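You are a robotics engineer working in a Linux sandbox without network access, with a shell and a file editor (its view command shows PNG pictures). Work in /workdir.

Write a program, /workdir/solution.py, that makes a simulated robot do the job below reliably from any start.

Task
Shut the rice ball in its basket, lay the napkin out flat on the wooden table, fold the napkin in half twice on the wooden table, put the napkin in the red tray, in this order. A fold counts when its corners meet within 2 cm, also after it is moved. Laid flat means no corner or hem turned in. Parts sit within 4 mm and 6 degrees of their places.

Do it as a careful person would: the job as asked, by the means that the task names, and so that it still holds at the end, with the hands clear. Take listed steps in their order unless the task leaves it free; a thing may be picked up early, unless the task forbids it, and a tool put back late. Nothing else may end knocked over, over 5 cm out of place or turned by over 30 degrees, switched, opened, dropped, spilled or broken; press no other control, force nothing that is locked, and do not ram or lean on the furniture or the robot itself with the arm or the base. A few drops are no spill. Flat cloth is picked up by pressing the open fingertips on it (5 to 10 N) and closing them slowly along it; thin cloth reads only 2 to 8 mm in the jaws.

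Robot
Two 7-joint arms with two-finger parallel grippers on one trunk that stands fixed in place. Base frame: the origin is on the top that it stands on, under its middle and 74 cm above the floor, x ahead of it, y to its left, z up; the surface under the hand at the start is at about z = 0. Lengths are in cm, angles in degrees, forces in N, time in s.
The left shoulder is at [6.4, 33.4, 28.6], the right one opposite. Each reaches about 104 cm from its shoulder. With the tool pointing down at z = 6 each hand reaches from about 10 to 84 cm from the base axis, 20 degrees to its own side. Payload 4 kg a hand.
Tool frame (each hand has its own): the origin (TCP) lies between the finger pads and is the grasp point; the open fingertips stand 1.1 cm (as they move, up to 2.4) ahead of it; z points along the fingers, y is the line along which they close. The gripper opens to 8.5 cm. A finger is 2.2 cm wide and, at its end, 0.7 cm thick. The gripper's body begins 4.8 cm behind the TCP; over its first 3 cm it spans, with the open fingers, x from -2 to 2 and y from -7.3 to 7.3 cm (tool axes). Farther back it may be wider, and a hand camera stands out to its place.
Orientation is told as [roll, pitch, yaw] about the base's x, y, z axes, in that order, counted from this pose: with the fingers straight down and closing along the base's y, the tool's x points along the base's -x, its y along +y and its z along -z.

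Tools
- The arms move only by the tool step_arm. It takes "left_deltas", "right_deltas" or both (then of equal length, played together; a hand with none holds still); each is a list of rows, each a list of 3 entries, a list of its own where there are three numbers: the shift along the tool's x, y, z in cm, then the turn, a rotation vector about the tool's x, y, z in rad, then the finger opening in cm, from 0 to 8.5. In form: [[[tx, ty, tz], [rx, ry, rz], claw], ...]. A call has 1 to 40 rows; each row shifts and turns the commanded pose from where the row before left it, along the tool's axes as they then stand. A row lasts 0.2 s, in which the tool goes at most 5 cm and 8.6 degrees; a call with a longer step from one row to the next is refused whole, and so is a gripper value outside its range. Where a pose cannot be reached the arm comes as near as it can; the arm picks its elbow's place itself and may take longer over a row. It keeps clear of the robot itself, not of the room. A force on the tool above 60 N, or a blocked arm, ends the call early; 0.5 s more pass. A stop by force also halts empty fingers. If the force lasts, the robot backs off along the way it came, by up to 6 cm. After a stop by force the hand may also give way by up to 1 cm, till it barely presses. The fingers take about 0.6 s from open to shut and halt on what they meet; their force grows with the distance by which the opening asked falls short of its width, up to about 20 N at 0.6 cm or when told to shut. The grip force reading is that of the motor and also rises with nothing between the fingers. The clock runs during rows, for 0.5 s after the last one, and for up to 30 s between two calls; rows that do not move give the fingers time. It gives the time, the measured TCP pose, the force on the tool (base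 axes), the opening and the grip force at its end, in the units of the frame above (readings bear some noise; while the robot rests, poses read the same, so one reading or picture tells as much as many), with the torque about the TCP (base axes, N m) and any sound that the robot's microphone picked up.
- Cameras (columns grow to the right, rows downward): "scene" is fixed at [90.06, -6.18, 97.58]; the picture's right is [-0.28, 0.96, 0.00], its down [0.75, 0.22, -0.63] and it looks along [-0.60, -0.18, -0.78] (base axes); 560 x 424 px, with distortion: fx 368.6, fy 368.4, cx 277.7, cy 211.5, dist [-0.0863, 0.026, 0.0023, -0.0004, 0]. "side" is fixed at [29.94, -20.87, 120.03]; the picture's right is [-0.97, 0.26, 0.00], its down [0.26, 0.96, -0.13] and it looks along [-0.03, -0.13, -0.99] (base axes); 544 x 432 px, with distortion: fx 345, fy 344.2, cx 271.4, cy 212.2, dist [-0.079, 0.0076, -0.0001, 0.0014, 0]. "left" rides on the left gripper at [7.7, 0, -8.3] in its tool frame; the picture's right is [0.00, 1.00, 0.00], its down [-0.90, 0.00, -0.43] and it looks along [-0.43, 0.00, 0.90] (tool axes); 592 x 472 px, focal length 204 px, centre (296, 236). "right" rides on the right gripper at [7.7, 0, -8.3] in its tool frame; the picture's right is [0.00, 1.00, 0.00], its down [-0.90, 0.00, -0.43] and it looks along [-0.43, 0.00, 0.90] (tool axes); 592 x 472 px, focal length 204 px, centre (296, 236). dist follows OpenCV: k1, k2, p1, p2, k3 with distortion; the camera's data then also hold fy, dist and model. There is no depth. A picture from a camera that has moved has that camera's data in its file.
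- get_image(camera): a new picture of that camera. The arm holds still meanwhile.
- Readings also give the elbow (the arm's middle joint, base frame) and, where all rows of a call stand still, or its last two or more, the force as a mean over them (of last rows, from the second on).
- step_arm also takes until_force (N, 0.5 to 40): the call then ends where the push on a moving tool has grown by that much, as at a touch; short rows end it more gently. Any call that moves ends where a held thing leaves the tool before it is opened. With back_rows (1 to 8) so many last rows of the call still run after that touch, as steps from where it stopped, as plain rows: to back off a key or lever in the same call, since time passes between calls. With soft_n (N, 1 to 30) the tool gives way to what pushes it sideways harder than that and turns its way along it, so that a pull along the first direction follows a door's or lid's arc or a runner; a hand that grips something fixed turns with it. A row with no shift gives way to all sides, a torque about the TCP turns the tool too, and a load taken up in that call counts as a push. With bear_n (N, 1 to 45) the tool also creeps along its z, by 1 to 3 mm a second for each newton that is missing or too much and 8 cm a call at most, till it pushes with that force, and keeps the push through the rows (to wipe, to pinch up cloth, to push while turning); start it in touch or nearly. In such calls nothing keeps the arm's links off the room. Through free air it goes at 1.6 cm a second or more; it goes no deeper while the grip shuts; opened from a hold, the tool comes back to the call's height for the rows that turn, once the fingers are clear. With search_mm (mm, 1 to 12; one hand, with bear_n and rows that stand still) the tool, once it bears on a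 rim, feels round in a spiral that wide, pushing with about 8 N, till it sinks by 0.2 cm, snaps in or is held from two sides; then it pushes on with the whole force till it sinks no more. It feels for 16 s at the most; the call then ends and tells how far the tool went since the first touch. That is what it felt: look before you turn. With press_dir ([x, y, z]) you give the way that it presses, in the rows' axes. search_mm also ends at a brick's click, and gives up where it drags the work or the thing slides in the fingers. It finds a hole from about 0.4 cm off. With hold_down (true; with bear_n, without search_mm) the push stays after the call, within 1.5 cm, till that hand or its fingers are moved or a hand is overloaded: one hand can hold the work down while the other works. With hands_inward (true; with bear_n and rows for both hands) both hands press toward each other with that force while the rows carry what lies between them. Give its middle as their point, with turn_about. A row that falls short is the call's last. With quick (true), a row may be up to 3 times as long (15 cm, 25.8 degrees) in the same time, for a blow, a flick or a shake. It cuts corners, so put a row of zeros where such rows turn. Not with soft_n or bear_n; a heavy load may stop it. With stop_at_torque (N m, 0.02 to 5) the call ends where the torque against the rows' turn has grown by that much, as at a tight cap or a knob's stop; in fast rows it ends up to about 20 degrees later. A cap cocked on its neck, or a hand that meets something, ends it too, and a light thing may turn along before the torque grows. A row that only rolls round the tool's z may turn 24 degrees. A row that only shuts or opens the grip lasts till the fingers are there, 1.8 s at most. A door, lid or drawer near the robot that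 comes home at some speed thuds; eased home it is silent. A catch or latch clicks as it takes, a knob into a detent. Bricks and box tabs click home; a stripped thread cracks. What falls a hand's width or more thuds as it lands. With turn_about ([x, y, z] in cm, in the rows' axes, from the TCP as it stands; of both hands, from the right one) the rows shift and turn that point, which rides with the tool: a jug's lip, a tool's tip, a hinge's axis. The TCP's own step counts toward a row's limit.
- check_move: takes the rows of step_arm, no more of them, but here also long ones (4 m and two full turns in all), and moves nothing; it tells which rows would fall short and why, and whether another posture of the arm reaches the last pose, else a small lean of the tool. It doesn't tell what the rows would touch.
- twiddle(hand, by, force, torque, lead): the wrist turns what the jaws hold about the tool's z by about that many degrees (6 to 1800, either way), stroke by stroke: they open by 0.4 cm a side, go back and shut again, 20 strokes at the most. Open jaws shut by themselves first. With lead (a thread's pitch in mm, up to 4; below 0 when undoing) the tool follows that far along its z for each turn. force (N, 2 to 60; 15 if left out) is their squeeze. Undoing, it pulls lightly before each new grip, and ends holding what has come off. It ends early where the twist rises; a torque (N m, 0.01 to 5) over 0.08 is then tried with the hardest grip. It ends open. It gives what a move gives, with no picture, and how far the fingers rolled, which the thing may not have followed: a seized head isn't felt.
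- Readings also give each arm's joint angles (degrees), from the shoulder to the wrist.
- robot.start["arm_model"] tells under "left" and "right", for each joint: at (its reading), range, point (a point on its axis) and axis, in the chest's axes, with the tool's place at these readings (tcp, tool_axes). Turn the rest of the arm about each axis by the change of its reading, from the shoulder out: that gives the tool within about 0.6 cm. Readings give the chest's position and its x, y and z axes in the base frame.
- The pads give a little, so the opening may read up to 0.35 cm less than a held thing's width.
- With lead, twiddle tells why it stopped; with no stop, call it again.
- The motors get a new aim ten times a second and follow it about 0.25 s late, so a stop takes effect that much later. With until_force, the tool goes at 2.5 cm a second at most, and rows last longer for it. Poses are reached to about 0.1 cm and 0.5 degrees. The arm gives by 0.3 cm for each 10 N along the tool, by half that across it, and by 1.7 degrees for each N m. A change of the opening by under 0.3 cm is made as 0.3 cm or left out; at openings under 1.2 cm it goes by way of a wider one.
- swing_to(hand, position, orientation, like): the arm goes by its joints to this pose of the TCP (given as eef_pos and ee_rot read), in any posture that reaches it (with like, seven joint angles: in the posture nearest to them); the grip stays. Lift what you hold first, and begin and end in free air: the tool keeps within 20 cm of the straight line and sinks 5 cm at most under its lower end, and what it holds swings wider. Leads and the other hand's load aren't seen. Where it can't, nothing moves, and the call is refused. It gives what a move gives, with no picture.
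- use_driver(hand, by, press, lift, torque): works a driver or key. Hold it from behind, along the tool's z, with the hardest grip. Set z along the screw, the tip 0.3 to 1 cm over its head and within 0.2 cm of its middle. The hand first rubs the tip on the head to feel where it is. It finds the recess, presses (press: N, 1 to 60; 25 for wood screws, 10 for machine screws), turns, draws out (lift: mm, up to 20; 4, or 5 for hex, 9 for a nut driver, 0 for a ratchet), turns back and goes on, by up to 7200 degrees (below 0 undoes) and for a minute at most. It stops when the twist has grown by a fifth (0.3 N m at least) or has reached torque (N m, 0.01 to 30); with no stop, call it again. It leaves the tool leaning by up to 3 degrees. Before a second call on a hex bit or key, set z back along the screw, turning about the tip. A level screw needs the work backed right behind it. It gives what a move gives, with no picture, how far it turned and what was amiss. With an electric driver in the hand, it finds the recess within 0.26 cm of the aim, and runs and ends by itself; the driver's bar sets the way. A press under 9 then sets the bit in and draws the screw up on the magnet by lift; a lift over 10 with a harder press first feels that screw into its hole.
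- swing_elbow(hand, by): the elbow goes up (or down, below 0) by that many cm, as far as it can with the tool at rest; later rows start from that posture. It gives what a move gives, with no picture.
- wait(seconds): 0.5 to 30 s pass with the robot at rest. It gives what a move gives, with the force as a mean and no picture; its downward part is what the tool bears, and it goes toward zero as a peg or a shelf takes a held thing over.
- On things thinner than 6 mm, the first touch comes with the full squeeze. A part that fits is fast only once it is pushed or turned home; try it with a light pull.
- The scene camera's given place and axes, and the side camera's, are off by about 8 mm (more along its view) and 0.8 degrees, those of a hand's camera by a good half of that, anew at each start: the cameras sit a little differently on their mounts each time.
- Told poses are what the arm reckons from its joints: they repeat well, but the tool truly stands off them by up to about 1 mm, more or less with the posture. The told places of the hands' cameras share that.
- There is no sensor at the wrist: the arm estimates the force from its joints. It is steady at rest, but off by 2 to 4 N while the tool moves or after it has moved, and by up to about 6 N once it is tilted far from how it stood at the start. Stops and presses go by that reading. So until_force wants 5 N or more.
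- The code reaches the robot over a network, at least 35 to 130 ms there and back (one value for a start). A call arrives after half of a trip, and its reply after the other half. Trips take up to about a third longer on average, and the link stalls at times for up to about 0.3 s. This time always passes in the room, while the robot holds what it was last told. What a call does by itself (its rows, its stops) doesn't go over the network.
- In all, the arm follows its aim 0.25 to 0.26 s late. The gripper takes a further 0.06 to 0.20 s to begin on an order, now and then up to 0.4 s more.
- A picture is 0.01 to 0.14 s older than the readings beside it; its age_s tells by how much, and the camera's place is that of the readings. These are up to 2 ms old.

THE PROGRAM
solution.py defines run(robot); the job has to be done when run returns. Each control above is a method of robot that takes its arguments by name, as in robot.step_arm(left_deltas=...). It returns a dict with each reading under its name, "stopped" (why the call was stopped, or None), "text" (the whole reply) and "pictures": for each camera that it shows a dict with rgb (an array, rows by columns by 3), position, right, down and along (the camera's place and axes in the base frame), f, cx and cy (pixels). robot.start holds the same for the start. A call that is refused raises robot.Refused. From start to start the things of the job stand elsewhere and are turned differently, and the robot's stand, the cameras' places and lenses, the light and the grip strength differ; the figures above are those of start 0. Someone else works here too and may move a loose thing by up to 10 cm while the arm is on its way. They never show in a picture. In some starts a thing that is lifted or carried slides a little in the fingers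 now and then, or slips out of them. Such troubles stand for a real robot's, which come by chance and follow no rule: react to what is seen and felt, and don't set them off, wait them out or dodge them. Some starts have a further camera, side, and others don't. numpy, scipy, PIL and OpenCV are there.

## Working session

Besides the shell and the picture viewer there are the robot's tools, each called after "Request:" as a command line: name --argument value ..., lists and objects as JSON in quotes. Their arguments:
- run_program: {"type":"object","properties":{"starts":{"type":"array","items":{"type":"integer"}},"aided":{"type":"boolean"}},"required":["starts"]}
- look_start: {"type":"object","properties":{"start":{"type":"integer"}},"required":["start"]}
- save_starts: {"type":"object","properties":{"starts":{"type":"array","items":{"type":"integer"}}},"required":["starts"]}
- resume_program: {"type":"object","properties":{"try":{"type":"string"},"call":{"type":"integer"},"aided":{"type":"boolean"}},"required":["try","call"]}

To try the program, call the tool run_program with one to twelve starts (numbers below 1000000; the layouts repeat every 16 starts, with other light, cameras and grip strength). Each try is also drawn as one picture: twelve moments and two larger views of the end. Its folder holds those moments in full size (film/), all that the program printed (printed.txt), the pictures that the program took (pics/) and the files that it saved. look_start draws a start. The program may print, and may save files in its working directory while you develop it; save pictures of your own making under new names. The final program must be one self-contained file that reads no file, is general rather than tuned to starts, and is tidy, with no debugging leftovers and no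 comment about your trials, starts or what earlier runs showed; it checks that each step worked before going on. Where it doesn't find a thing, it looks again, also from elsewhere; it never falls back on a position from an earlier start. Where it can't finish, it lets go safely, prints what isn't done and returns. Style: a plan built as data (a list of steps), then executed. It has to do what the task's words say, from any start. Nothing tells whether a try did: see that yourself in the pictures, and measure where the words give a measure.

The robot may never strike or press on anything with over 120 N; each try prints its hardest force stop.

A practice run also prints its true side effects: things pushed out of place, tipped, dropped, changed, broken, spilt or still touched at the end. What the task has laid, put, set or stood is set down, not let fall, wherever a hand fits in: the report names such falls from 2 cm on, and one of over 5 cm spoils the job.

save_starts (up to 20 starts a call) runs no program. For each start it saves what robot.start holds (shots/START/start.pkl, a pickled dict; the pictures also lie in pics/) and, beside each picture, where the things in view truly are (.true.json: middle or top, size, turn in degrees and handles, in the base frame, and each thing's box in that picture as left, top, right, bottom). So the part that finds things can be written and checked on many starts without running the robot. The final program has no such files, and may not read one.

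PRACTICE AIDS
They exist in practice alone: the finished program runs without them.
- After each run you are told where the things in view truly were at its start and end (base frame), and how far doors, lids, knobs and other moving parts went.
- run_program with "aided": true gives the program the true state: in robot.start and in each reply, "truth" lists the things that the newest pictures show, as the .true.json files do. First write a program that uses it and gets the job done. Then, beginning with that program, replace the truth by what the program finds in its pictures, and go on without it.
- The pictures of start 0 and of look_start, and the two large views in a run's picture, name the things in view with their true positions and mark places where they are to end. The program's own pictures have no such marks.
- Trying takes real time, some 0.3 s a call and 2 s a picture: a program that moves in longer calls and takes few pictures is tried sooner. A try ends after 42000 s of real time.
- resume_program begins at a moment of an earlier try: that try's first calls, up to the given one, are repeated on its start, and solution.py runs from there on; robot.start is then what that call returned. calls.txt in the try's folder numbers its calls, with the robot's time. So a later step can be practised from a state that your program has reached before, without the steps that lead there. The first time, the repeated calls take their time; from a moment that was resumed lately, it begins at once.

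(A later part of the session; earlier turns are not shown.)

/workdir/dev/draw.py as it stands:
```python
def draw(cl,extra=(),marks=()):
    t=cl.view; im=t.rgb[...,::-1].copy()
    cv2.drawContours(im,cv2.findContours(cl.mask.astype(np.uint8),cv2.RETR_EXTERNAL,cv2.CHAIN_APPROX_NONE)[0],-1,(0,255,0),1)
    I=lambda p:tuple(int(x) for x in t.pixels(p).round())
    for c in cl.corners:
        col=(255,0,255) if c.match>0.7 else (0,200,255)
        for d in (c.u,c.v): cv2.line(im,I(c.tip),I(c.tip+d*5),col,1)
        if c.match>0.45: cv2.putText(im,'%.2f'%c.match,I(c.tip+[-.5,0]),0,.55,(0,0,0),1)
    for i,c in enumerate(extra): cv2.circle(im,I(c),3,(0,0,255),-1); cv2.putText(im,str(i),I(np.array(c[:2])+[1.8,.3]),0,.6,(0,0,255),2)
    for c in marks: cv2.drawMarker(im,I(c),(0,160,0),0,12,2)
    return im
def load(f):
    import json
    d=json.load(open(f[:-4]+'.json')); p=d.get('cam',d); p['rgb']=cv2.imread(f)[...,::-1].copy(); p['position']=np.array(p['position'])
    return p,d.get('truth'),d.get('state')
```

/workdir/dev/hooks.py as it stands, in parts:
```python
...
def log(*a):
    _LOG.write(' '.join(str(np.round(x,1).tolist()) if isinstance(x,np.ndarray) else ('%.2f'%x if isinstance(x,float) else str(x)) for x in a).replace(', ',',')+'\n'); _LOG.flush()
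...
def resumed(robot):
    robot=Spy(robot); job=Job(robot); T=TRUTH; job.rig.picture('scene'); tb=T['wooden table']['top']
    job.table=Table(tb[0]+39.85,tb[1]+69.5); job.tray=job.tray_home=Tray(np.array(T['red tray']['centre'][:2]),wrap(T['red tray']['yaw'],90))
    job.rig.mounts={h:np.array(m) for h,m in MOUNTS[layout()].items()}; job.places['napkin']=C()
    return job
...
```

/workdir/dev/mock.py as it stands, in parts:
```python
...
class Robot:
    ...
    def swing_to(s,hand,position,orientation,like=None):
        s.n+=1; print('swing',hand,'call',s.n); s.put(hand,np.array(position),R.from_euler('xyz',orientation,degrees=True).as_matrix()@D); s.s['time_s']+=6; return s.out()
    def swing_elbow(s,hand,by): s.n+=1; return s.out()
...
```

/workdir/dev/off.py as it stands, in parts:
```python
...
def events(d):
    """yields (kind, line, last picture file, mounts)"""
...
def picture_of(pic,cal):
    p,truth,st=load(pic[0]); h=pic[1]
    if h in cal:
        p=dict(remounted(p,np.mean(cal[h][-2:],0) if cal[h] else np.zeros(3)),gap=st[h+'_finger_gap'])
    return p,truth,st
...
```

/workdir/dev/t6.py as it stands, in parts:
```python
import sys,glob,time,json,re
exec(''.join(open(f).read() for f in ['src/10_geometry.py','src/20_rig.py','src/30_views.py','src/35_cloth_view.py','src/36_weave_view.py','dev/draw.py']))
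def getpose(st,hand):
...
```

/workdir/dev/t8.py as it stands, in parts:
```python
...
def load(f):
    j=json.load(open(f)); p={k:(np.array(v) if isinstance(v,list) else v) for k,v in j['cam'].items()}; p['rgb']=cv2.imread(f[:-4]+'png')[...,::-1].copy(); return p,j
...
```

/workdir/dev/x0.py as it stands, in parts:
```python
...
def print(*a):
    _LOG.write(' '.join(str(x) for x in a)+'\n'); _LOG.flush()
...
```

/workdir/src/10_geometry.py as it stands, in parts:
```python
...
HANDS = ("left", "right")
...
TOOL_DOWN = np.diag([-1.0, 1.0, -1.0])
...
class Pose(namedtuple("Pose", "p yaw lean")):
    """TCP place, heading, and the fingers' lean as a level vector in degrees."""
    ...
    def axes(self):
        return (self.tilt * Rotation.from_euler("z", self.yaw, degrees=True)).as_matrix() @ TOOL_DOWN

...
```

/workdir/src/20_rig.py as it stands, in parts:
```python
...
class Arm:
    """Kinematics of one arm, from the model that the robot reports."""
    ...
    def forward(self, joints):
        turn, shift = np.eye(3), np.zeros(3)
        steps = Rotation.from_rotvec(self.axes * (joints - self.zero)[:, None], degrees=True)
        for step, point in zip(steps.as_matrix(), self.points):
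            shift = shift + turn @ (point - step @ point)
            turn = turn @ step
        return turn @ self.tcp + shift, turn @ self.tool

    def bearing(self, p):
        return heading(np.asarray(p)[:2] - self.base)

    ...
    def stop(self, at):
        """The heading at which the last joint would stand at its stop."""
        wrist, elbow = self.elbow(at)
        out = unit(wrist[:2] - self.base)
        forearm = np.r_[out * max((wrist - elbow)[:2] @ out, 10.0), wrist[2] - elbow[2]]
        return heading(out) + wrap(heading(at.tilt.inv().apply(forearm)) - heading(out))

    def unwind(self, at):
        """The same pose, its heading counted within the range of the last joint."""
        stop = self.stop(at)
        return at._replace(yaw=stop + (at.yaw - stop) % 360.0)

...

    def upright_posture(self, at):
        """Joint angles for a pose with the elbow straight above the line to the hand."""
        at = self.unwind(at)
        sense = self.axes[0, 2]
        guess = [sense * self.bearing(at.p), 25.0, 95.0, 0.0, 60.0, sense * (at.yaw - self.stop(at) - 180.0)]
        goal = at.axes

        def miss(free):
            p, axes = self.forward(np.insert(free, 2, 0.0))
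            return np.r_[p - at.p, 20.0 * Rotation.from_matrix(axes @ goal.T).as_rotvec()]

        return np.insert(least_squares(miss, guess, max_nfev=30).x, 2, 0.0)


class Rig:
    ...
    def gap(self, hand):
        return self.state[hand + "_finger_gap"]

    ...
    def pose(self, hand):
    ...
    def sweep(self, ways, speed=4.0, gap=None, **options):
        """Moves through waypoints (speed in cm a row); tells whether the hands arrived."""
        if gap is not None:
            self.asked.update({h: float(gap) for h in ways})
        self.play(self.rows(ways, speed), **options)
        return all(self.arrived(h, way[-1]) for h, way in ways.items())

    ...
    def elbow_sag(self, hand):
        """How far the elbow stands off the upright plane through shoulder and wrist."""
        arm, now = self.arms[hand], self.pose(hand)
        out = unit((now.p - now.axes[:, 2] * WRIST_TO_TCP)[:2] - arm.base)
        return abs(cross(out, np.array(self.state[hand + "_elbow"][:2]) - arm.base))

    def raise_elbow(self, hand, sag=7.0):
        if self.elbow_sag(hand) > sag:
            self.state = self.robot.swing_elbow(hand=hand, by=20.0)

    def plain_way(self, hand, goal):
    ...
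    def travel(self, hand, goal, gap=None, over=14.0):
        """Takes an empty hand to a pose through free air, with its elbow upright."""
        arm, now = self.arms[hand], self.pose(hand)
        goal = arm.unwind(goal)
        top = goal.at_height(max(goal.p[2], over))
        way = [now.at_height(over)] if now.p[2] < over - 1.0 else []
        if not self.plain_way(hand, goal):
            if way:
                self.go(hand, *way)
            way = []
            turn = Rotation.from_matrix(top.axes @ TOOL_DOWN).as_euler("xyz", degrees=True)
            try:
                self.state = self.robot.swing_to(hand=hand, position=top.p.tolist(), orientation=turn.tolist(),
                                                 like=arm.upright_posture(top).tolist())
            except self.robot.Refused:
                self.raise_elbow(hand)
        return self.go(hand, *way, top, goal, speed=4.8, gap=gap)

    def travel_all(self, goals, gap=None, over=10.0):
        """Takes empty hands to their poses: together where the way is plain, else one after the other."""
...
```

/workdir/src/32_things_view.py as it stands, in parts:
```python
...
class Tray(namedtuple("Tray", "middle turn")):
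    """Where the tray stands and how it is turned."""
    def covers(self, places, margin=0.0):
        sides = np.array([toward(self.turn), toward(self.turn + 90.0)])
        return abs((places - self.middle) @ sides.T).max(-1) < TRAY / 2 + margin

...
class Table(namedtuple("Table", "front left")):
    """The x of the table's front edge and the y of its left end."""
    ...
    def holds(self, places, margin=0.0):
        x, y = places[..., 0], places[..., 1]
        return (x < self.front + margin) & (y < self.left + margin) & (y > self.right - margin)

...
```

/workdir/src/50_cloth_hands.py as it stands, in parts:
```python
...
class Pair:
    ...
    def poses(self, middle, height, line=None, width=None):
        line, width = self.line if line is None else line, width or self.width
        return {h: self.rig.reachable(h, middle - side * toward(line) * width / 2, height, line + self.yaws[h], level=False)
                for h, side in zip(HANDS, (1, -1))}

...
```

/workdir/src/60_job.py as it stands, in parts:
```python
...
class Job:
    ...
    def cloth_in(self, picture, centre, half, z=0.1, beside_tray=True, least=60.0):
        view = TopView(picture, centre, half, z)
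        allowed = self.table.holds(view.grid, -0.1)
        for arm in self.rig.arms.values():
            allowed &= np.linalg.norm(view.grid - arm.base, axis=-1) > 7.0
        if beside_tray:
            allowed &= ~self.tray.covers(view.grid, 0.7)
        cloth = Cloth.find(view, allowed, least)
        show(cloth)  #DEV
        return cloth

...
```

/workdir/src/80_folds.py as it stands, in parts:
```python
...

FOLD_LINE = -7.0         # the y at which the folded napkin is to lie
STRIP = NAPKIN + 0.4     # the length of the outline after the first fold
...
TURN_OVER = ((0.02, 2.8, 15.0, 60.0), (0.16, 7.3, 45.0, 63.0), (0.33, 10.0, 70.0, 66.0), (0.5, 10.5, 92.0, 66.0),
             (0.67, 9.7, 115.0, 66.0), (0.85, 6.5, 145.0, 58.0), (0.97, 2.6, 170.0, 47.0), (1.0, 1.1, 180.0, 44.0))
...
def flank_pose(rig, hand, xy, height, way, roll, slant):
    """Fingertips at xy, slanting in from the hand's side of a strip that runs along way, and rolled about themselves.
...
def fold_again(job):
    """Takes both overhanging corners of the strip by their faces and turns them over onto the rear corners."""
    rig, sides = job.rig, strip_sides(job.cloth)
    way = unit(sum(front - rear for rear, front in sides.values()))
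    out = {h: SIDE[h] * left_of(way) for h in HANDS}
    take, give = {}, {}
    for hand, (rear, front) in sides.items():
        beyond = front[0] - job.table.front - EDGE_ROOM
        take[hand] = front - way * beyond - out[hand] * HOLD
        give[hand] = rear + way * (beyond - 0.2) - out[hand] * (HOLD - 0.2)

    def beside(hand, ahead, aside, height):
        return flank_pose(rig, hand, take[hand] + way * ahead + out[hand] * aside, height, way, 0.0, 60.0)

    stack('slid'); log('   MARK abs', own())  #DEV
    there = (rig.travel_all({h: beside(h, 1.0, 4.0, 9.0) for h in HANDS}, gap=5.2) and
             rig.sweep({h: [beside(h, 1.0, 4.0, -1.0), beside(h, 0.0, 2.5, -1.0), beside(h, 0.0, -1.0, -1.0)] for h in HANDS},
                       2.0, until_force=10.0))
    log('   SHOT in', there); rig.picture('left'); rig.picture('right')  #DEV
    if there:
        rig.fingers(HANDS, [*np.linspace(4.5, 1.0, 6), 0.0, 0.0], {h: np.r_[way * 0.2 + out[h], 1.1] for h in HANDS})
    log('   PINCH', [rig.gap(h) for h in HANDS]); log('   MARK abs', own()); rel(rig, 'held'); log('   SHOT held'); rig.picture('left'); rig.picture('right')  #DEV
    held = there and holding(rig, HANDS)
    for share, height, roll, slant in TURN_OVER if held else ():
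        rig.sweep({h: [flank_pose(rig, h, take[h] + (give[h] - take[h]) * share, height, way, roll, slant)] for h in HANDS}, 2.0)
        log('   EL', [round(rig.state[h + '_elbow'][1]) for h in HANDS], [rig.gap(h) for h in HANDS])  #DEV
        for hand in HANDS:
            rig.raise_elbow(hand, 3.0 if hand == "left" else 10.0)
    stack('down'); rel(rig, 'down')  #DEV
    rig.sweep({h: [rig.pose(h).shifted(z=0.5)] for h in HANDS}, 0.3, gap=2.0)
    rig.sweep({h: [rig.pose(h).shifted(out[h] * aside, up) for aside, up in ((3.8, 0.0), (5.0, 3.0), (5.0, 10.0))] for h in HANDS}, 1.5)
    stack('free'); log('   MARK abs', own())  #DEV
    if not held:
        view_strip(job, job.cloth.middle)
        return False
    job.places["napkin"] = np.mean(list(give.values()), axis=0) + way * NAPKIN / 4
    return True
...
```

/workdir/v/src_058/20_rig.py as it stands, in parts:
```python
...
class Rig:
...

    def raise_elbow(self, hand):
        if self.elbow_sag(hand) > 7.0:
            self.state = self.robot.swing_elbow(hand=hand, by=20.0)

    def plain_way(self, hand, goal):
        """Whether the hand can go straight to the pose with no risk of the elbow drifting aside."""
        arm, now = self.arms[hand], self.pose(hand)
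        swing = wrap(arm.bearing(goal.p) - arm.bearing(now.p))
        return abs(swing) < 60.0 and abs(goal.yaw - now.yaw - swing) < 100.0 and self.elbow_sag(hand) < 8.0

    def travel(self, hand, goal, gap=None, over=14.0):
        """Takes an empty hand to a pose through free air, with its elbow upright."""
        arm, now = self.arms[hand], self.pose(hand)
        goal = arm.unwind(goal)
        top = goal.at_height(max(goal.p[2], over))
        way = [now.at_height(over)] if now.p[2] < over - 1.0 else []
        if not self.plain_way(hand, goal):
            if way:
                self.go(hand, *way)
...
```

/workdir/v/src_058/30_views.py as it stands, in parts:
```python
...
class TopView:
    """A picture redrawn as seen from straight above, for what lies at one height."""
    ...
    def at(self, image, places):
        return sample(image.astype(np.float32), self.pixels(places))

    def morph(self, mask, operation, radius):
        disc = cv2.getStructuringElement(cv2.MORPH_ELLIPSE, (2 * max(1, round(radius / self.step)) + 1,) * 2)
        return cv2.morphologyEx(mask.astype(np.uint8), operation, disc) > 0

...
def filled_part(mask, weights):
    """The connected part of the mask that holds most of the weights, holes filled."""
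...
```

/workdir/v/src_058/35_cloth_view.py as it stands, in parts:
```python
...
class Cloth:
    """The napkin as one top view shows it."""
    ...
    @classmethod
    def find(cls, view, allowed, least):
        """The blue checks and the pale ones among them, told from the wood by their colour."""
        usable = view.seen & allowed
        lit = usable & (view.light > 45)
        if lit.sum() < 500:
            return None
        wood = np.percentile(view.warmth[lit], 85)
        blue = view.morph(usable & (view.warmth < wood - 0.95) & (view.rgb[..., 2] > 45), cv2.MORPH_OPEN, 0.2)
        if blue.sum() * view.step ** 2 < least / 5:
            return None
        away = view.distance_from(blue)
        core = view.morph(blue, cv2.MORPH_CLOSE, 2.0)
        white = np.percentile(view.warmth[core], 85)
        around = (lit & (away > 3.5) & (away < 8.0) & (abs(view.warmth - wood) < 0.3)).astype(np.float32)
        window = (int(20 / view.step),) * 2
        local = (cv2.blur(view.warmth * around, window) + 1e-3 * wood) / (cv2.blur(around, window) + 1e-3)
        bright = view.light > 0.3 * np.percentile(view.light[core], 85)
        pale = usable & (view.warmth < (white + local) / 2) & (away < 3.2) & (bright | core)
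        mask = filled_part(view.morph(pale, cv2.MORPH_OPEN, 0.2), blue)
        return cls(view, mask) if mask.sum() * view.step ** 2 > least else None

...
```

View /workdir/v/b.png

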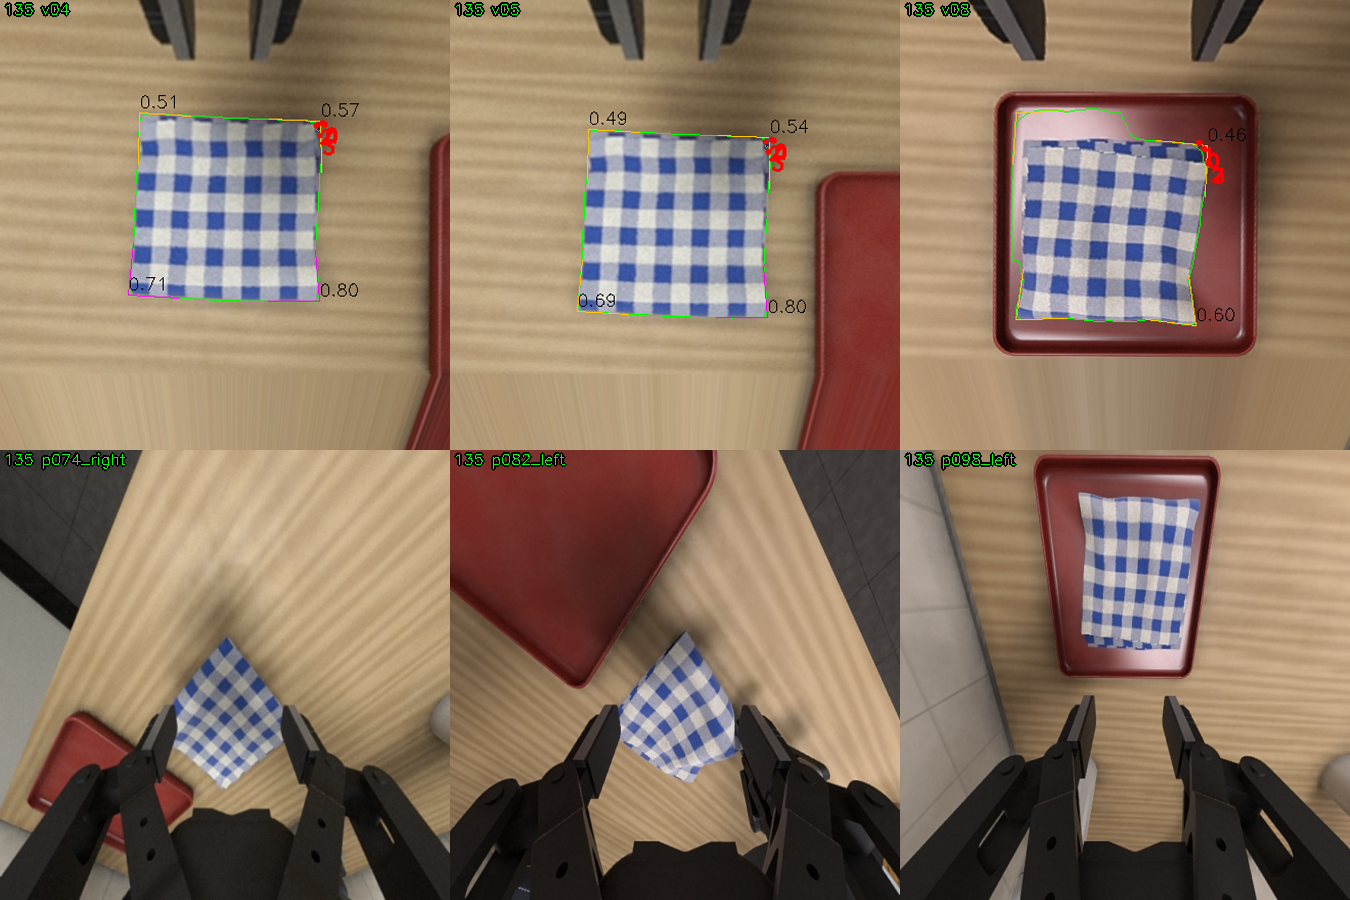

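```bash
cd /workdir && sed -n '/SHOT held/,/ST free/p' runs/067_start135/log.txt | cut -c1-170 | sed 's/F\[[^]]*\]//g; s/ g0[^ ]*//g; s/!!.*//' ; python3 - <<'E'
import json
for n in range(16):
    T={t['name']:t for f in ('scene','left','right') for t in json.load(open('/workdir/shots/%d/pics/000_%s.true.json'%(n,f)))['things']}
    print(n,round(T['wooden table']['top'][0]+39.85,1),round(T['wooden table']['top'][1]+69.5,1),T['red tray']['centre'][:2],T['rice basket']['centre'][:2],end=' | ')
E
```

```text
   SHOT held
#37 pic left
#38 pic right
#39 t=472.4 step_ L [57.5,4.0,3.8] [-59,-13,-18]  el[45,33,45] j7=-113 R [57.4,-13.0,3.9] [59,-13,20]  el[44,-39,44] j7=-111 
   EL [33,-39] [0.18,0.18]
#40 t=474.2 step_ L [52.8,4.0,8.5] [-54,-39,-32]  el[42,37,50] j7=-77 R [52.8,-13.2,8.5] [54,-39,34]  el[41,-43,49] j7=-79 
   EL [37,-43] [0.18,0.18]
#41 t=475.2 swing L [52.8,4.0,8.5] [-55,-39,-32]  el[42,37,50] j7=-77 
#42 t=477.0 step_ L [47.2,4.0,11.1] [-37,-59,-51]  el[40,41,53] j7=-41 R [47.0,-13.5,11.0] [37,-59,54]  el[38,-48,52] j7=-46 
   EL [41,-48] [0.18,0.18]
#43 t=478.1 swing L [47.2,4.0,11.0] [-37,-59,-51]  el[40,38,53] j7=-39 
#44 t=479.7 step_ L [41.5,3.9,11.5] [4,-66,-93]  el[38,42,54] j7=-4 R [41.1,-13.7,11.5] [-4,-66,95]  el[34,-52,53] j7=-15 
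   EL [42,-52] [0.18,0.18]
#45 t=480.8 swing L [41.4,3.9,11.5] [4,-66,-93]  el[38,39,55] j7=-3 
#46 t=482.2 swing R [41.1,-13.7,11.4] [-4,-66,95]  el[36,-47,54] j7=-10 
#47 t=483.8 step_ L [35.8,3.7,10.8] [44,-56,-133]  el[40,38,53] j7=41 R [35.4,-13.9,10.8] [-44,-56,136]  el[34,-53,53] j7=29 
   EL [38,-53] [0.18,0.18]
#48 t=484.8 swing L [35.7,3.8,10.8] [44,-56,-133]  el[40,38,53] j7=41 
#49 t=487.0 step_ L [30.2,3.5,7.7] [53,-29,-162]  el[39,33,54] j7=73 R [29.5,-13.9,7.8] [-53,-29,163]  el[34,-53,53] j7=64 
   EL [33,-53] [0.18,0.18]
#50 t=487.9 swing L [30.3,3.5,7.8] [53,-29,-162]  el[39,33,54] j7=72 
#51 t=489.3 swing R [29.6,-13.9,7.7] [-53,-29,163]  el[36,-46,55] j7=68 
#52 t=491.6 step_ L [26.6,3.2,4.3] [47,-7,176]  el[37,26,56] j7=96 R [25.9,-13.7,4.3] [-47,-7,-172]  el[37,-41,56] j7=92 
   EL [26,-41] [0.22,0.18]
#53 t=493.0 step_ L [25.5,3.0,2.8] [44,0,167]  el[37,23,56] j7=106 R [25.0,-13.6,2.9] [-44,0,-161]  el[38,-40,56] j7=103 
   EL [23,-40] [0.22,0.22]
   ST down 3.9/2.8 (-0.8 0.1|0.1) (-0.7 0.6|0.1) (0.7 -0.1|2.8) (2.0 -0.2|2.8) o0.26 t2.8
   MARK rel down l c0 [-2.2,-1.8,-0.3] l c1 [-2.2,-2.1,-0.7] l c2 [-0.7,0.0,-2.4] l c3 [0.6,-0.1,-2.5]
#54 t=495.9 step_ L [25.6,3.9,3.1] [43,0,167] g2.00/0  el[36,24,57] j7=104 R [25.0,-14.2,3.3] [-43,0,-160] g2.00/0  el[37,-39,57] j7=99 
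#55 t=498.9 step_ L [25.4,8.8,13.2] [43,0,167] g2.00/0  el[24,30,67] j7=73 R [25.2,-19.2,13.2] [-43,0,-160] g2.00/0  el[24,-38,66] j7=74 
   ST free 1.7/1.2 (-0.1 0.2|0.1) (-0.0 0.3|0.1) (0.1 -0.5|0.7) (1.1 -0.2|1.2) o0.26 t2.0
0 56.4 47.0 [35.7, 5.5] [42.8, -52.2] | 1 56.4 52.0 [38.3, 9.1] [45.5, -45.8] | 2 56.4 42.0 [37.8, -6.6] [43.6, -55.7] | 3 56.4 47.0 [35.6, 5.2] [45.6, -49.8] | 4 56.4 47.0 [36.0, -0.3] [45.1, -48.1] | 5 56.4 47.0 [33.1, 2.4] [50.1, -52.0] | 6 56.4 42.0 [37.0, -2.8] [46.8, -57.5] | 7 56.4 47.0 [33.0, 5.8] [46.9, -50.3] | 8 56.4 47.0 [35.8, 3.7] [43.1, -49.0] | 9 56.4 47.0 [39.4, 4.1] [47.6, -50.3] | 10 56.4 42.0 [39.9, -0.4] [46.6, -53.7] | 11 51.4 42.0 [31.5, -5.9] [43.1, -51.7] | 12 56.4 47.0 [38.4, 3.4] [50.1, -47.3] | 13 56.4 47.0 [35.5, 1.9] [44.1, -49.5] | 14 56.4 47.0 [36.5, 2.0] [44.6, -47.0] | 15 56.4 47.0 [38.1, 1.3] [50.4, -50.7] | 
```

```bash
cd /workdir && cat > dev/ik.py <<'E'
import pickle,json,glob,numpy as np
exec(''.join(open(f).read() for f in sorted(glob.glob('/workdir/src/*.py'))))
st=pickle.load(open('/workdir/shots/7/start.pkl','rb'))
arms={h:Arm(st,h) for h in HANDS}
def elbow(arm,q):
    turn,shift=np.eye(3),np.zeros(3)
    for step,point in list(zip(Rotation.from_rotvec(arm.axes*(q-arm.zero)[:,None],degrees=True).as_matrix(),arm.points))[:3]:
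        shift=shift+turn@(point-step@point); turn=turn@step
    return turn@arm.points[3]+shift
def ik(arm,q,at,W=np.ones(7)):
    for _ in range(6):
        def miss(q):
            p,a=arm.forward(q); return np.r_[p-at.p,Rotation.from_matrix(a@at.axes.T).as_rotvec()*30]
        m=miss(q); J=np.array([(miss(q+e*1e-2)-m)/1e-2 for e in np.eye(7)]).T
        q=q-W*(np.linalg.pinv(J*W)@m)
    return q
def follow(arm,q,poses):
    out=[]
    for a,b in zip(poses,poses[1:]):
        for s in np.linspace(0,1,6)[1:]:
            q=ik(arm,q,Pose(a.p+(b.p-a.p)*s,a.yaw+(b.yaw-a.yaw)*s,a.lean+(b.lean-a.lean)*s))
        out.append(elbow(arm,q))
    return np.array(out),q
if __name__=='__main__':
    S=json.load(open('/workdir/runs/067_start135/p037_left.json'))['state']
    rig=type('R',(),dict(arms=arms))
    for h,y in (('left',1.9),('right',-11.0)):
        q=np.array(S[h+'_joint angles']); print(h,q,elbow(arms[h],q).round(),S[h+'_elbow'])
        for dy in (0,-5):
            ps=[flank_pose(rig,h,np.array([57.8-33*s,y+dy]),z,np.array([1.,0]),r,sl) for s,z,r,sl in ((0,0,0,60),)+TURN_OVER]
            for j3 in (None,0,-20,20):
                q0=q.copy()
                if j3 is not None:
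                    q0[2]=j3; W=np.ones(7); W[2]=0; q0=ik(arms[h],ik(arms[h],q0,ps[0],W),ps[0],W)
                else: q0=ik(arms[h],q0,ps[0])
                e,q1=follow(arms[h],q0,ps); print(dy,j3,elbow(arms[h],q0).round(),e[:,1].round(),q0.round(),q1.round())
E
python3 dev/ik.py; grep "EL " runs/066_start135/log.txt runs/065_start135/log.txt | head -20
```

```text
left [   1.5   70.3   -1.8   75.1  -64.7   69.2 -127.2] [46. 33. 43.] [45.59, 32.51, 42.8]
0 None [46. 32. 42.] [33. 37. 41. 44. 44. 39. 31. 28.] [   2.   71.   -1.   74.  -64.   70. -127.] [  10.   51.  -13.  141. -110.   37.  110.]
0 0 [46. 32. 42.] [32. 36. 40. 42. 43. 37. 30. 27.] [   3.   71.    0.   74.  -65.   71. -127.] [  11.   50.  -11.  141. -109.   38.  109.]
0 -20 [46. 39. 41.] [40. 46. 53. 59. 63. 58. 48. 45.] [  -8.   73.  -20.   73.  -47.   60. -135.] [-16.  66. -51. 140.  -6. -13.   9.]
0 20 [45. 25. 41.] [25. 26. 27. 28. 27. 23. 17. 15.] [  13.   72.   20.   75.  -80.   84. -123.] [  34.   51.   20.  142. -102.   61.  101.]
-5 None [46. 29. 42.] [30. 34. 38. 39. 37. 30. 23. 20.] [   6.   71.   -3.   73.  -66.   67. -130.] [  25.   50.   -7.  141. -122.   44.  106.]
-5 0 [46. 28. 42.] [29. 32. 36. 37. 34. 28. 21. 19.] [   8.   71.    0.   73.  -68.   69. -129.] [  28.   49.   -3.  141. -120.   46.  104.]
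-5 -20 [46. 35. 41.] [37. 42. 49. 56. 58. 52. 42. 39.] [  -2.   74.  -20.   72.  -50.   57. -137.] [ -8.  69. -54. 139. -15. -23.   7.]
-5 20 [44. 21. 41.] [21. 22. 23. 22. 20. 16. 10.  8.] [  18.   72.   20.   73.  -83.   81. -126.] [  49.   52.   25.  142. -112.   66.   92.]
right [  -6.5   71.6   -0.9   70.9  -56.3   76.8 -126.5] [ 46. -38.  42.] [45.59, -38.0, 41.81]
0 None [ 45. -38.  42.] [-39. -43. -47. -52. -57. -56. -53. -51.] [  -7.   71.   -1.   73.  -57.   75. -125.] [-30.  60. -40. 141. -63.   8.  83.]
0 0 [ 46. -38.  42.] [-39. -43. -47. -51. -56. -55. -52. -51.] [  -6.   71.    0.   73.  -58.   76. -125.] [-28.  59. -38. 141. -68.  10.  88.]
0 -20 [ 44. -45.  41.] [-46. -52. -58. -63. -68. -65. -58. -55.] [ -16.   73.  -20.   73.  -41.   66. -134.] [-34.  64. -48. 140.  13.   4.   7.]
0 20 [ 46. -31.  41.] [-31. -33. -35. -37. -40. -37. -32. -31.] [   4.   72.   20.   74.  -73.   88. -119.] [  5.  49.   7. 142. -83.  47. 107.]
-5 None [ 45. -41.  42.] [-42. -46. -50. -54. -59. -61. -57. -55.] [ -11.   72.    1.   71.  -55.   79. -124.] [-37.  57. -35. 140. -38.  15.  67.]
-5 0 [ 45. -41.  42.] [-42. -46. -50. -54. -60. -62. -57. -55.] [ -11.   72.    0.   71.  -54.   79. -124.] [-37.  57. -36. 140. -37.  15.  65.]
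-5 -20 [ 43. -48.  40.] [-49. -55. -60. -65. -70. -69. -63. -60.] [ -21.   74.  -20.   71.  -37.   70. -134.] [-46.  64. -48. 139.  21.  12.   6.]
-5 20 [ 46. -34.  41.] [-35. -37. -39. -42. -45. -45. -41. -39.] [  -1.   73.   20.   72.  -69.   90. -118.] [-11.  49.   1. 141. -71.  40. 104.]
```

```bash
cd /workdir && cat dev/off.py; cat > dev/t15.py <<'E'
exec(open('/workdir/dev/off.py').read())
d='runs/067_start135'
for l,pic,cal in events(d):
    if pic and 'p098' in pic[0]: break
p,T,st=picture_of(pic,cal)
v=TopView(p,T['red tray']['centre'][:2],14,.7,.05)
sc=lambda a,lo,hi:cv2.applyColorMap(np.clip((a-lo)/(hi-lo)*255,0,255).astype(np.uint8),cv2.COLORMAP_JET)
cv2.imwrite('v/a.png',np.hstack([v.rgb[...,::-1],sc(v.redness,-.2,.3),sc(v.warmth,-.3,.3)]))
E
python3 dev/t15.py
```

```text
"""offline helpers: exec the built solution; iterate logged views"""
import re,glob,json,os,sys
os.chdir('/workdir')
import subprocess
_src=''.join(open(f).read() for f in sorted(glob.glob('src/*.py')))
_src='\n'.join(l for l in _src.split('\n') if not l.rstrip().endswith('#DEV'))
exec(_src); exec(open('dev/draw.py').read())
def events(d):
    """yields (kind, line, last picture file, mounts)"""
    cal={'left':[],'right':[]}; pic=None
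    for l in open(d+'/log.txt'):
        m=re.match(r'   CAL (\w+) (\[.*\])',l)
        if m: cal[m[1]].append(np.array(eval(m[2]))/10)
        m=re.match(r'#(\d+) pic (\w+)',l)
        if m: pic=(d+'/p%03d_%s.png'%(int(m[1]),m[2]),m[2])
        yield l,pic,cal
def picture_of(pic,cal):
    p,truth,st=load(pic[0]); h=pic[1]
    if h in cal:
        p=dict(remounted(p,np.mean(cal[h][-2:],0) if cal[h] else np.zeros(3)),gap=st[h+'_finger_gap'])
    return p,truth,st
def cloth_of(p,truth,half=26.,z=.1,centre=None,tray=True,least=60.):
    tb=truth['wooden table']['top']; table=Table(tb[0]+39,tb[1]+69.5)
    view=TopView(p,truth['napkin']['centre'][:2] if centre is None else centre,half,z); al=table.holds(view.grid,1.0)
    for b in ((6.4,33.4),(6.4,-33.4)): al&=np.linalg.norm(view.grid-b,axis=-1)>7
    if tray: al&=~Tray(np.array(truth['red tray']['centre'][:2]),truth['red tray']['yaw']).covers(view.grid,.7)
    return Cloth.find(view,al,least)
```

View /workdir/v/a.png

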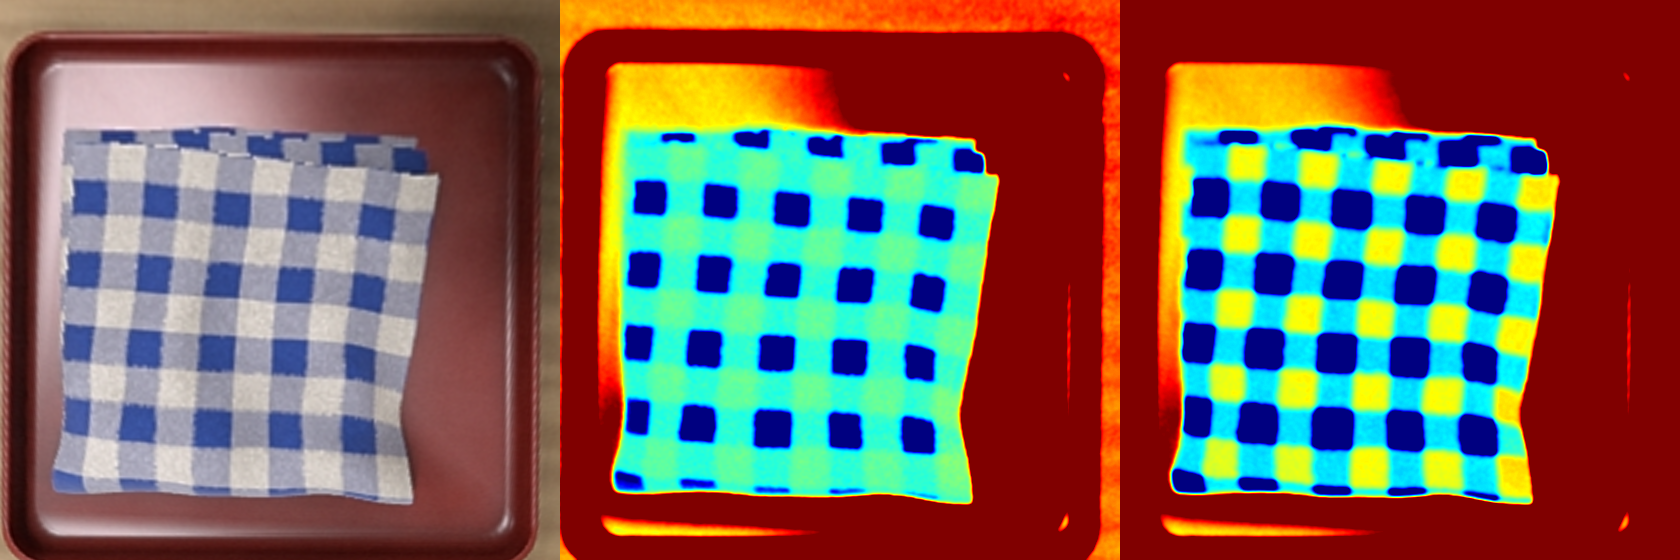

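```bash
cd /workdir && for r in 065_start135 066_start135 064_start135 063_start140 062_start140; do echo == $r; grep -hE "^   ST " runs/$r/log.txt | cut -c7-120; done
```

```text
== 065_start135
strip 35.7/35.7 (-17.5 -0.1|0.1) (-17.4 0.3|0.1) (18.2 0.0|0.2) (17.4 0.0|0.1) o0.51 t1.1
slid 35.3/35.3 (-17.4 -0.5|0.1) (-17.2 -0.1|0.1) (17.9 0.0|-1.0) (17.2 0.1|-0.7) o0.50 t0.7
in 35.3/35.3 (-17.4 -0.5|0.1) (-17.2 -0.1|0.1) (17.9 0.0|-1.0) (17.2 0.1|-0.7) o0.50 t0.7
held 33.4/33.4 (-16.7 0.0|0.1) (-16.5 0.5|0.1) (16.7 -0.6|0.3) (16.5 -0.1|0.6) o0.47 t1.6
down 4.4/3.7 (-0.1 1.2|0.1) (0.1 1.8|0.1) (-0.1 -2.0|2.4) (0.7 -1.2|2.9) o0.26 t2.9
open 4.1/3.4 (-0.1 1.4|0.1) (0.1 1.8|0.1) (-0.5 -1.5|2.4) (0.4 -1.3|2.8) o0.27 t2.8
free 2.9/2.8 (0.0 1.0|0.1) (0.2 1.3|0.1) (-0.6 -1.4|0.7) (0.0 -1.0|1.0) o0.27 t1.7
pinched 2.6/2.6 (0.4 0.9|0.1) (0.6 1.1|0.1) (-1.0 -0.9|0.6) (-0.5 -0.8|0.6) o0.18 t5.5
lifted 3.4/3.4 (0.5 0.8|0.1) (1.0 1.2|0.1) (-1.8 -0.8|0.2) (-0.5 -0.8|0.7) o0.14 t10.0
hung 4.4/4.4 (1.8 0.2|10.2) (1.8 1.1|9.2) (-2.2 -1.0|9.4) (-1.8 -0.2|10.7) o0.10 t22.9
laid 2.1/2.0 (0.3 0.7|0.6) (0.2 1.0|0.5) (-1.0 -0.6|1.0) (-0.2 -0.8|0.9) o0.18 t5.9
tray 2.6/2.5 (0.3 0.9|0.6) (0.2 1.3|0.5) (-0.9 -0.9|1.2) (-0.2 -0.8|1.3) o0.25 t3.2
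== 066_start135
strip 35.7/35.7 (-17.5 -0.1|0.1) (-17.4 0.3|0.1) (18.2 0.0|0.2) (17.4 0.0|0.1) o0.51 t1.1
slid 35.3/35.3 (-17.3 -0.6|0.1) (-17.3 -0.1|0.1) (18.0 0.2|-0.6) (17.3 0.2|-0.3) o0.51 t0.9
in 35.3/35.3 (-17.3 -0.6|0.1) (-17.3 -0.1|0.1) (18.0 0.2|-0.6) (17.3 0.2|-0.3) o0.51 t0.9
held 34.8/34.8 (-17.2 -0.2|0.1) (-17.2 0.2|0.1) (17.6 -0.4|0.2) (17.2 0.2|0.6) o0.49 t1.5
down 3.1/1.3 (-0.1 0.1|0.1) (0.1 0.6|0.1) (-0.1 -0.6|2.3) (1.1 -0.1|2.9) o0.25 t2.9
open 3.3/1.3 (-0.1 0.4|0.1) (0.0 0.7|0.1) (-0.5 -0.3|2.6) (0.8 -0.3|3.1) o0.25 t3.1
free 0.9/0.9 (0.0 -0.1|0.1) (0.1 0.2|0.1) (-0.7 -0.2|0.4) (0.0 0.2|0.8) o0.25 t2.0
== 064_start135
strip 35.7/35.7 (-17.5 -0.1|0.1) (-17.4 0.3|0.1) (18.2 0.0|0.2) (17.4 0.0|0.1) o0.51 t1.1
slid 33.8/33.7 (-16.8 -0.5|0.1) (-16.7 -0.1|0.1) (16.7 0.2|-2.7) (16.9 0.2|-1.8) o0.48 t0.7
in 33.8/33.7 (-16.8 -0.5|0.1) (-16.7 -0.1|0.1) (16.7 0.2|-2.7) (16.9 0.2|-1.8) o0.48 t0.7
held 33.8/33.7 (-16.8 -0.5|0.1) (-16.7 -0.1|0.1) (16.7 0.2|-2.7) (16.9 0.2|-1.8) o0.48 t0.7
== 063_start140
strip 36.1/36.1 (-17.3 -0.4|1.1) (17.9 0.0|0.5) (17.3 -0.1|0.1) (-18.2 0.0|0.1) o0.50 t1.1
slid 35.8/35.8 (-16.7 -0.6|1.1) (18.2 0.4|-0.9) (16.7 0.1|-1.6) (-17.6 -0.1|0.1) o0.50 t1.1
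in 35.8/35.8 (-16.7 -0.6|1.1) (18.2 0.4|-0.9) (16.7 0.1|-1.6) (-17.6 -0.1|0.1) o0.50 t1.1
held 35.8/35.8 (-16.7 -0.6|1.1) (18.2 0.4|-0.9) (16.7 0.1|-1.6) (-17.6 -0.1|0.1) o0.50 t1.1
== 062_start140
strip 36.1/36.1 (-17.3 -0.4|1.1) (17.9 0.0|0.5) (17.3 -0.1|0.1) (-18.2 0.0|0.1) o0.50 t1.1
slid 35.8/35.8 (-16.8 -0.6|1.1) (18.1 0.3|-0.7) (16.8 0.1|-1.3) (-17.7 -0.1|0.1) o0.51 t1.1
in 35.8/35.8 (-16.8 -0.6|1.1) (18.1 0.3|-0.7) (16.8 0.1|-1.3) (-17.7 -0.1|0.1) o0.51 t1.1
held 35.8/35.8 (-16.8 -0.6|1.1) (18.1 0.3|-0.7) (16.8 0.1|-1.3) (-17.7 -0.1|0.1) o0.51 t1.1
```

```bash
cd /workdir && python3 - <<'E'
import re
def sub(f,a,b):
    s=open('src/'+f).read(); assert s.count(a)==1,(f,a,s.count(a)); open('src/'+f,'w').write(s.replace(a,b))
sub('20_rig.py','''    def upright_posture(self, at):
        """Joint angles for a pose with the elbow straight above the line to the hand."""
        at = self.unwind(at)
        sense = self.axes[0, 2]
        guess = [sense * self.bearing(at.p), 25.0, 95.0, 0.0, 60.0, sense * (at.yaw - self.stop(at) - 180.0)]
        goal = at.axes

        def miss(free):
            p, axes = self.forward(np.insert(free, 2, 0.0))
            return np.r_[p - at.p, 20.0 * Rotation.from_matrix(axes @ goal.T).as_rotvec()]

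        return np.insert(least_squares(miss, guess, max_nfev=30).x, 2, 0.0)
''','''    def posture(self, at, near, swivel):
        """Joint angles for a pose, near the given ones, with the third joint at that swivel."""
        goal = at.axes

        def miss(free):
            p, axes = self.forward(np.insert(free, 2, swivel))
            return np.r_[p - at.p, 20.0 * Rotation.from_matrix(axes @ goal.T).as_rotvec()]

        return np.insert(least_squares(miss, np.delete(near, 2), max_nfev=30).x, 2, swivel)

    def upright_posture(self, at):
        """Joint angles for a pose with the elbow straight above the line to the hand."""
        at, sense = self.unwind(at), self.axes[0, 2]
        near = [sense * self.bearing(at.p), 25.0, 0.0, 95.0, 0.0, 60.0, sense * (at.yaw - self.stop(at) - 180.0)]
        return self.posture(at, near, 0.0)
''')
sub('20_rig.py','''    def raise_elbow(self, hand, sag=7.0):
        if self.elbow_sag(hand) > sag:
            self.state = self.robot.swing_elbow(hand=hand, by=20.0)
''','''    def raise_elbow(self, hand):
        if self.elbow_sag(hand) > 7.0:
            self.state = self.robot.swing_elbow(hand=hand, by=20.0)

    def swing(self, hand, at, joints):
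        """Takes the arm by its joints to a pose in that posture; tells whether it could."""
        turn = Rotation.from_matrix(at.axes @ TOOL_DOWN).as_euler("xyz", degrees=True)
        try:
            self.state = self.robot.swing_to(hand=hand, position=at.p.tolist(), orientation=turn.tolist(), like=joints.tolist())
        except self.robot.Refused:
            return False
        return True

    def tuck_elbow(self, hand):
        """Swivels the elbow inward, ahead of a move that lets it drift outward."""
        at = self.pose(hand)
        self.swing(hand, at, self.arms[hand].posture(at, self.state[hand + "_joint angles"], 20.0))
''')
sub('20_rig.py','''            turn = Rotation.from_matrix(top.axes @ TOOL_DOWN).as_euler("xyz", degrees=True)
            try:
                self.state = self.robot.swing_to(hand=hand, position=top.p.tolist(), orientation=turn.tolist(),
                                                 like=arm.upright_posture(top).tolist())
            except self.robot.Refused:
                self.raise_elbow(hand)
''','''            if not self.swing(hand, top, arm.upright_posture(top)):
                self.raise_elbow(hand)
''')
sub('80_folds.py','''    there = (rig.travel_all({h: beside(h, 1.0, 4.0, 9.0) for h in HANDS}, gap=5.2) and
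             rig.sweep({h: [beside(h, 1.0, 4.0, -1.0), beside(h, 0.0, 2.5, -1.0), beside(h, 0.0, -1.0, -1.0)] for h in HANDS},
                       2.0, until_force=10.0))
''','''    if not rig.travel_all({h: beside(h, 1.0, 4.0, 9.0) for h in HANDS}, gap=5.2):
        return False
    for hand in HANDS:
        rig.tuck_elbow(hand)
    there = rig.sweep({h: [beside(h, 1.0, 4.0, -1.0), beside(h, 0.0, 2.5, -1.0), beside(h, 0.0, -1.0, -1.0)] for h in HANDS},
                      2.0, until_force=10.0)
''')
sub('80_folds.py','''    for share, height, roll, slant in TURN_OVER if held else ():
        rig.sweep({h: [flank_pose(rig, h, take[h] + (give[h] - take[h]) * share, height, way, roll, slant)] for h in HANDS}, 2.0)
        log('   EL', [round(rig.state[h + '_elbow'][1]) for h in HANDS], [rig.gap(h) for h in HANDS])  #DEV
        for hand in HANDS:
            rig.raise_elbow(hand, 3.0 if hand == "left" else 10.0)
''','''    for part in (TURN_OVER[:4], TURN_OVER[4:]) if held else ():
        rig.sweep({h: [flank_pose(rig, h, take[h] + (give[h] - take[h]) * share, height, way, roll, slant)
                       for share, height, roll, slant in part] for h in HANDS}, 1.5)
        log('   EL', [round(rig.state[h + '_elbow'][1]) for h in HANDS], [rig.gap(h) for h in HANDS])  #DEV
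''')
sub('80_folds.py','(beyond - 0.2) - out','(beyond - 1.0) - out')
sub('80_folds.py','FOLD_LINE = -7.0 ','FOLD_LINE = -10.5')
sub('35_cloth_view.py','''    def find(cls, view, allowed, least):
        """The blue checks and the pale ones among them, told from the wood by their colour."""''','''    def find(cls, view, allowed, least, glossy):
        """The blue checks and the pale ones among them, told by their colour from the wood and from gleams on the tray."""''')
sub('35_cloth_view.py','''        mask = filled_part(view.morph(pale, cv2.MORPH_OPEN, 0.2), blue)''','''        pale &= ~glossy | (view.redness < np.percentile(view.redness[core], 85) + 0.06)
        mask = filled_part(view.morph(pale, cv2.MORPH_OPEN, 0.2), blue)''')
sub('60_job.py','''        if beside_tray:
            allowed &= ~self.tray.covers(view.grid, 0.7)
        cloth = Cloth.find(view, allowed, least)
''','''        tray = self.tray.covers(view.grid, 0.7)
        cloth = Cloth.find(view, allowed & ~tray if beside_tray else allowed, least, tray)
''')
s=open('dev/off.py').read()
s=s.replace("Table(tb[0]+39,","Table(tb[0]+39.85,").replace("table.holds(view.grid,1.0)","table.holds(view.grid,-.1)").replace("    if tray: al&=~Tray(np.array(truth['red tray']['centre'][:2]),truth['red tray']['yaw']).covers(view.grid,.7)\n    return Cloth.find(view,al,least)","    tr=Tray(np.array(truth['red tray']['centre'][:2]),truth['red tray']['yaw']).covers(view.grid,.7)\n    return Cloth.find(view,al&~tr if tray else al,least,tr)")
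open('dev/off.py','w').write(s)
E
dev/bv.sh dev/from.py "first='slide_to_edge',park=1"
```

```text
(no output)
```

Request:
resume_program --try "058_start135" --call 206 --aided true

```text
start 135: the program ran to its end; ended at 559 s after 81 calls; force stops 0; side effects: rice tray was pushed out of place; picture: runs/068_start135/film.png
truly, at the start (base frame, cm): rice basket middle [46.9, -50.3, 4.0], turned -159.0 degrees; sticky rice ball middle [43.5, -64.8, 3.2], turned -84.0 degrees; woven lid middle [37.5, -82.7, 3.6], turned 156.0 degrees; napkin middle [11.8, -75.6, 1.5], its own corners [[15.7, -74.7, 0.1], [19.6, -83.1, 0.9], [7.6, -87.1, 0.1], [5.1, -62.4, 0.1]], 31% lying open; wooden table top [16.5, -22.5, 0.0], turned -90.0 degrees; rice tray top [33.0, 5.8, 0.4], turned 71.0 degrees; red tray middle [33.0, 5.8, 1.0], turned 71.0 degrees; rice board middle [44.2, -73.2, 0.5], turned 76.0 degrees
truly, at the end (base frame, cm): rice basket middle [47.0, -50.3, 4.0], turned -159.0 degrees; woven lid middle [47.0, -50.3, 7.6], turned 156.0 degrees; napkin middle [40.8, 19.7, 1.0], its own corners [[33.9, 28.9, 0.5], [34.9, 29.4, 0.5], [33.6, 29.2, 1.0], [34.6, 29.5, 1.2]], 24% lying open; wooden table top [16.5, -22.5, 0.0], turned -90.0 degrees; rice tray top [39.1, 21.1, 0.4], turned 90.0 degrees; red tray middle [39.1, 21.1, 1.0], turned 90.0 degrees; rice board middle [44.2, -73.2, 0.5], turned 76.0 degrees
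```

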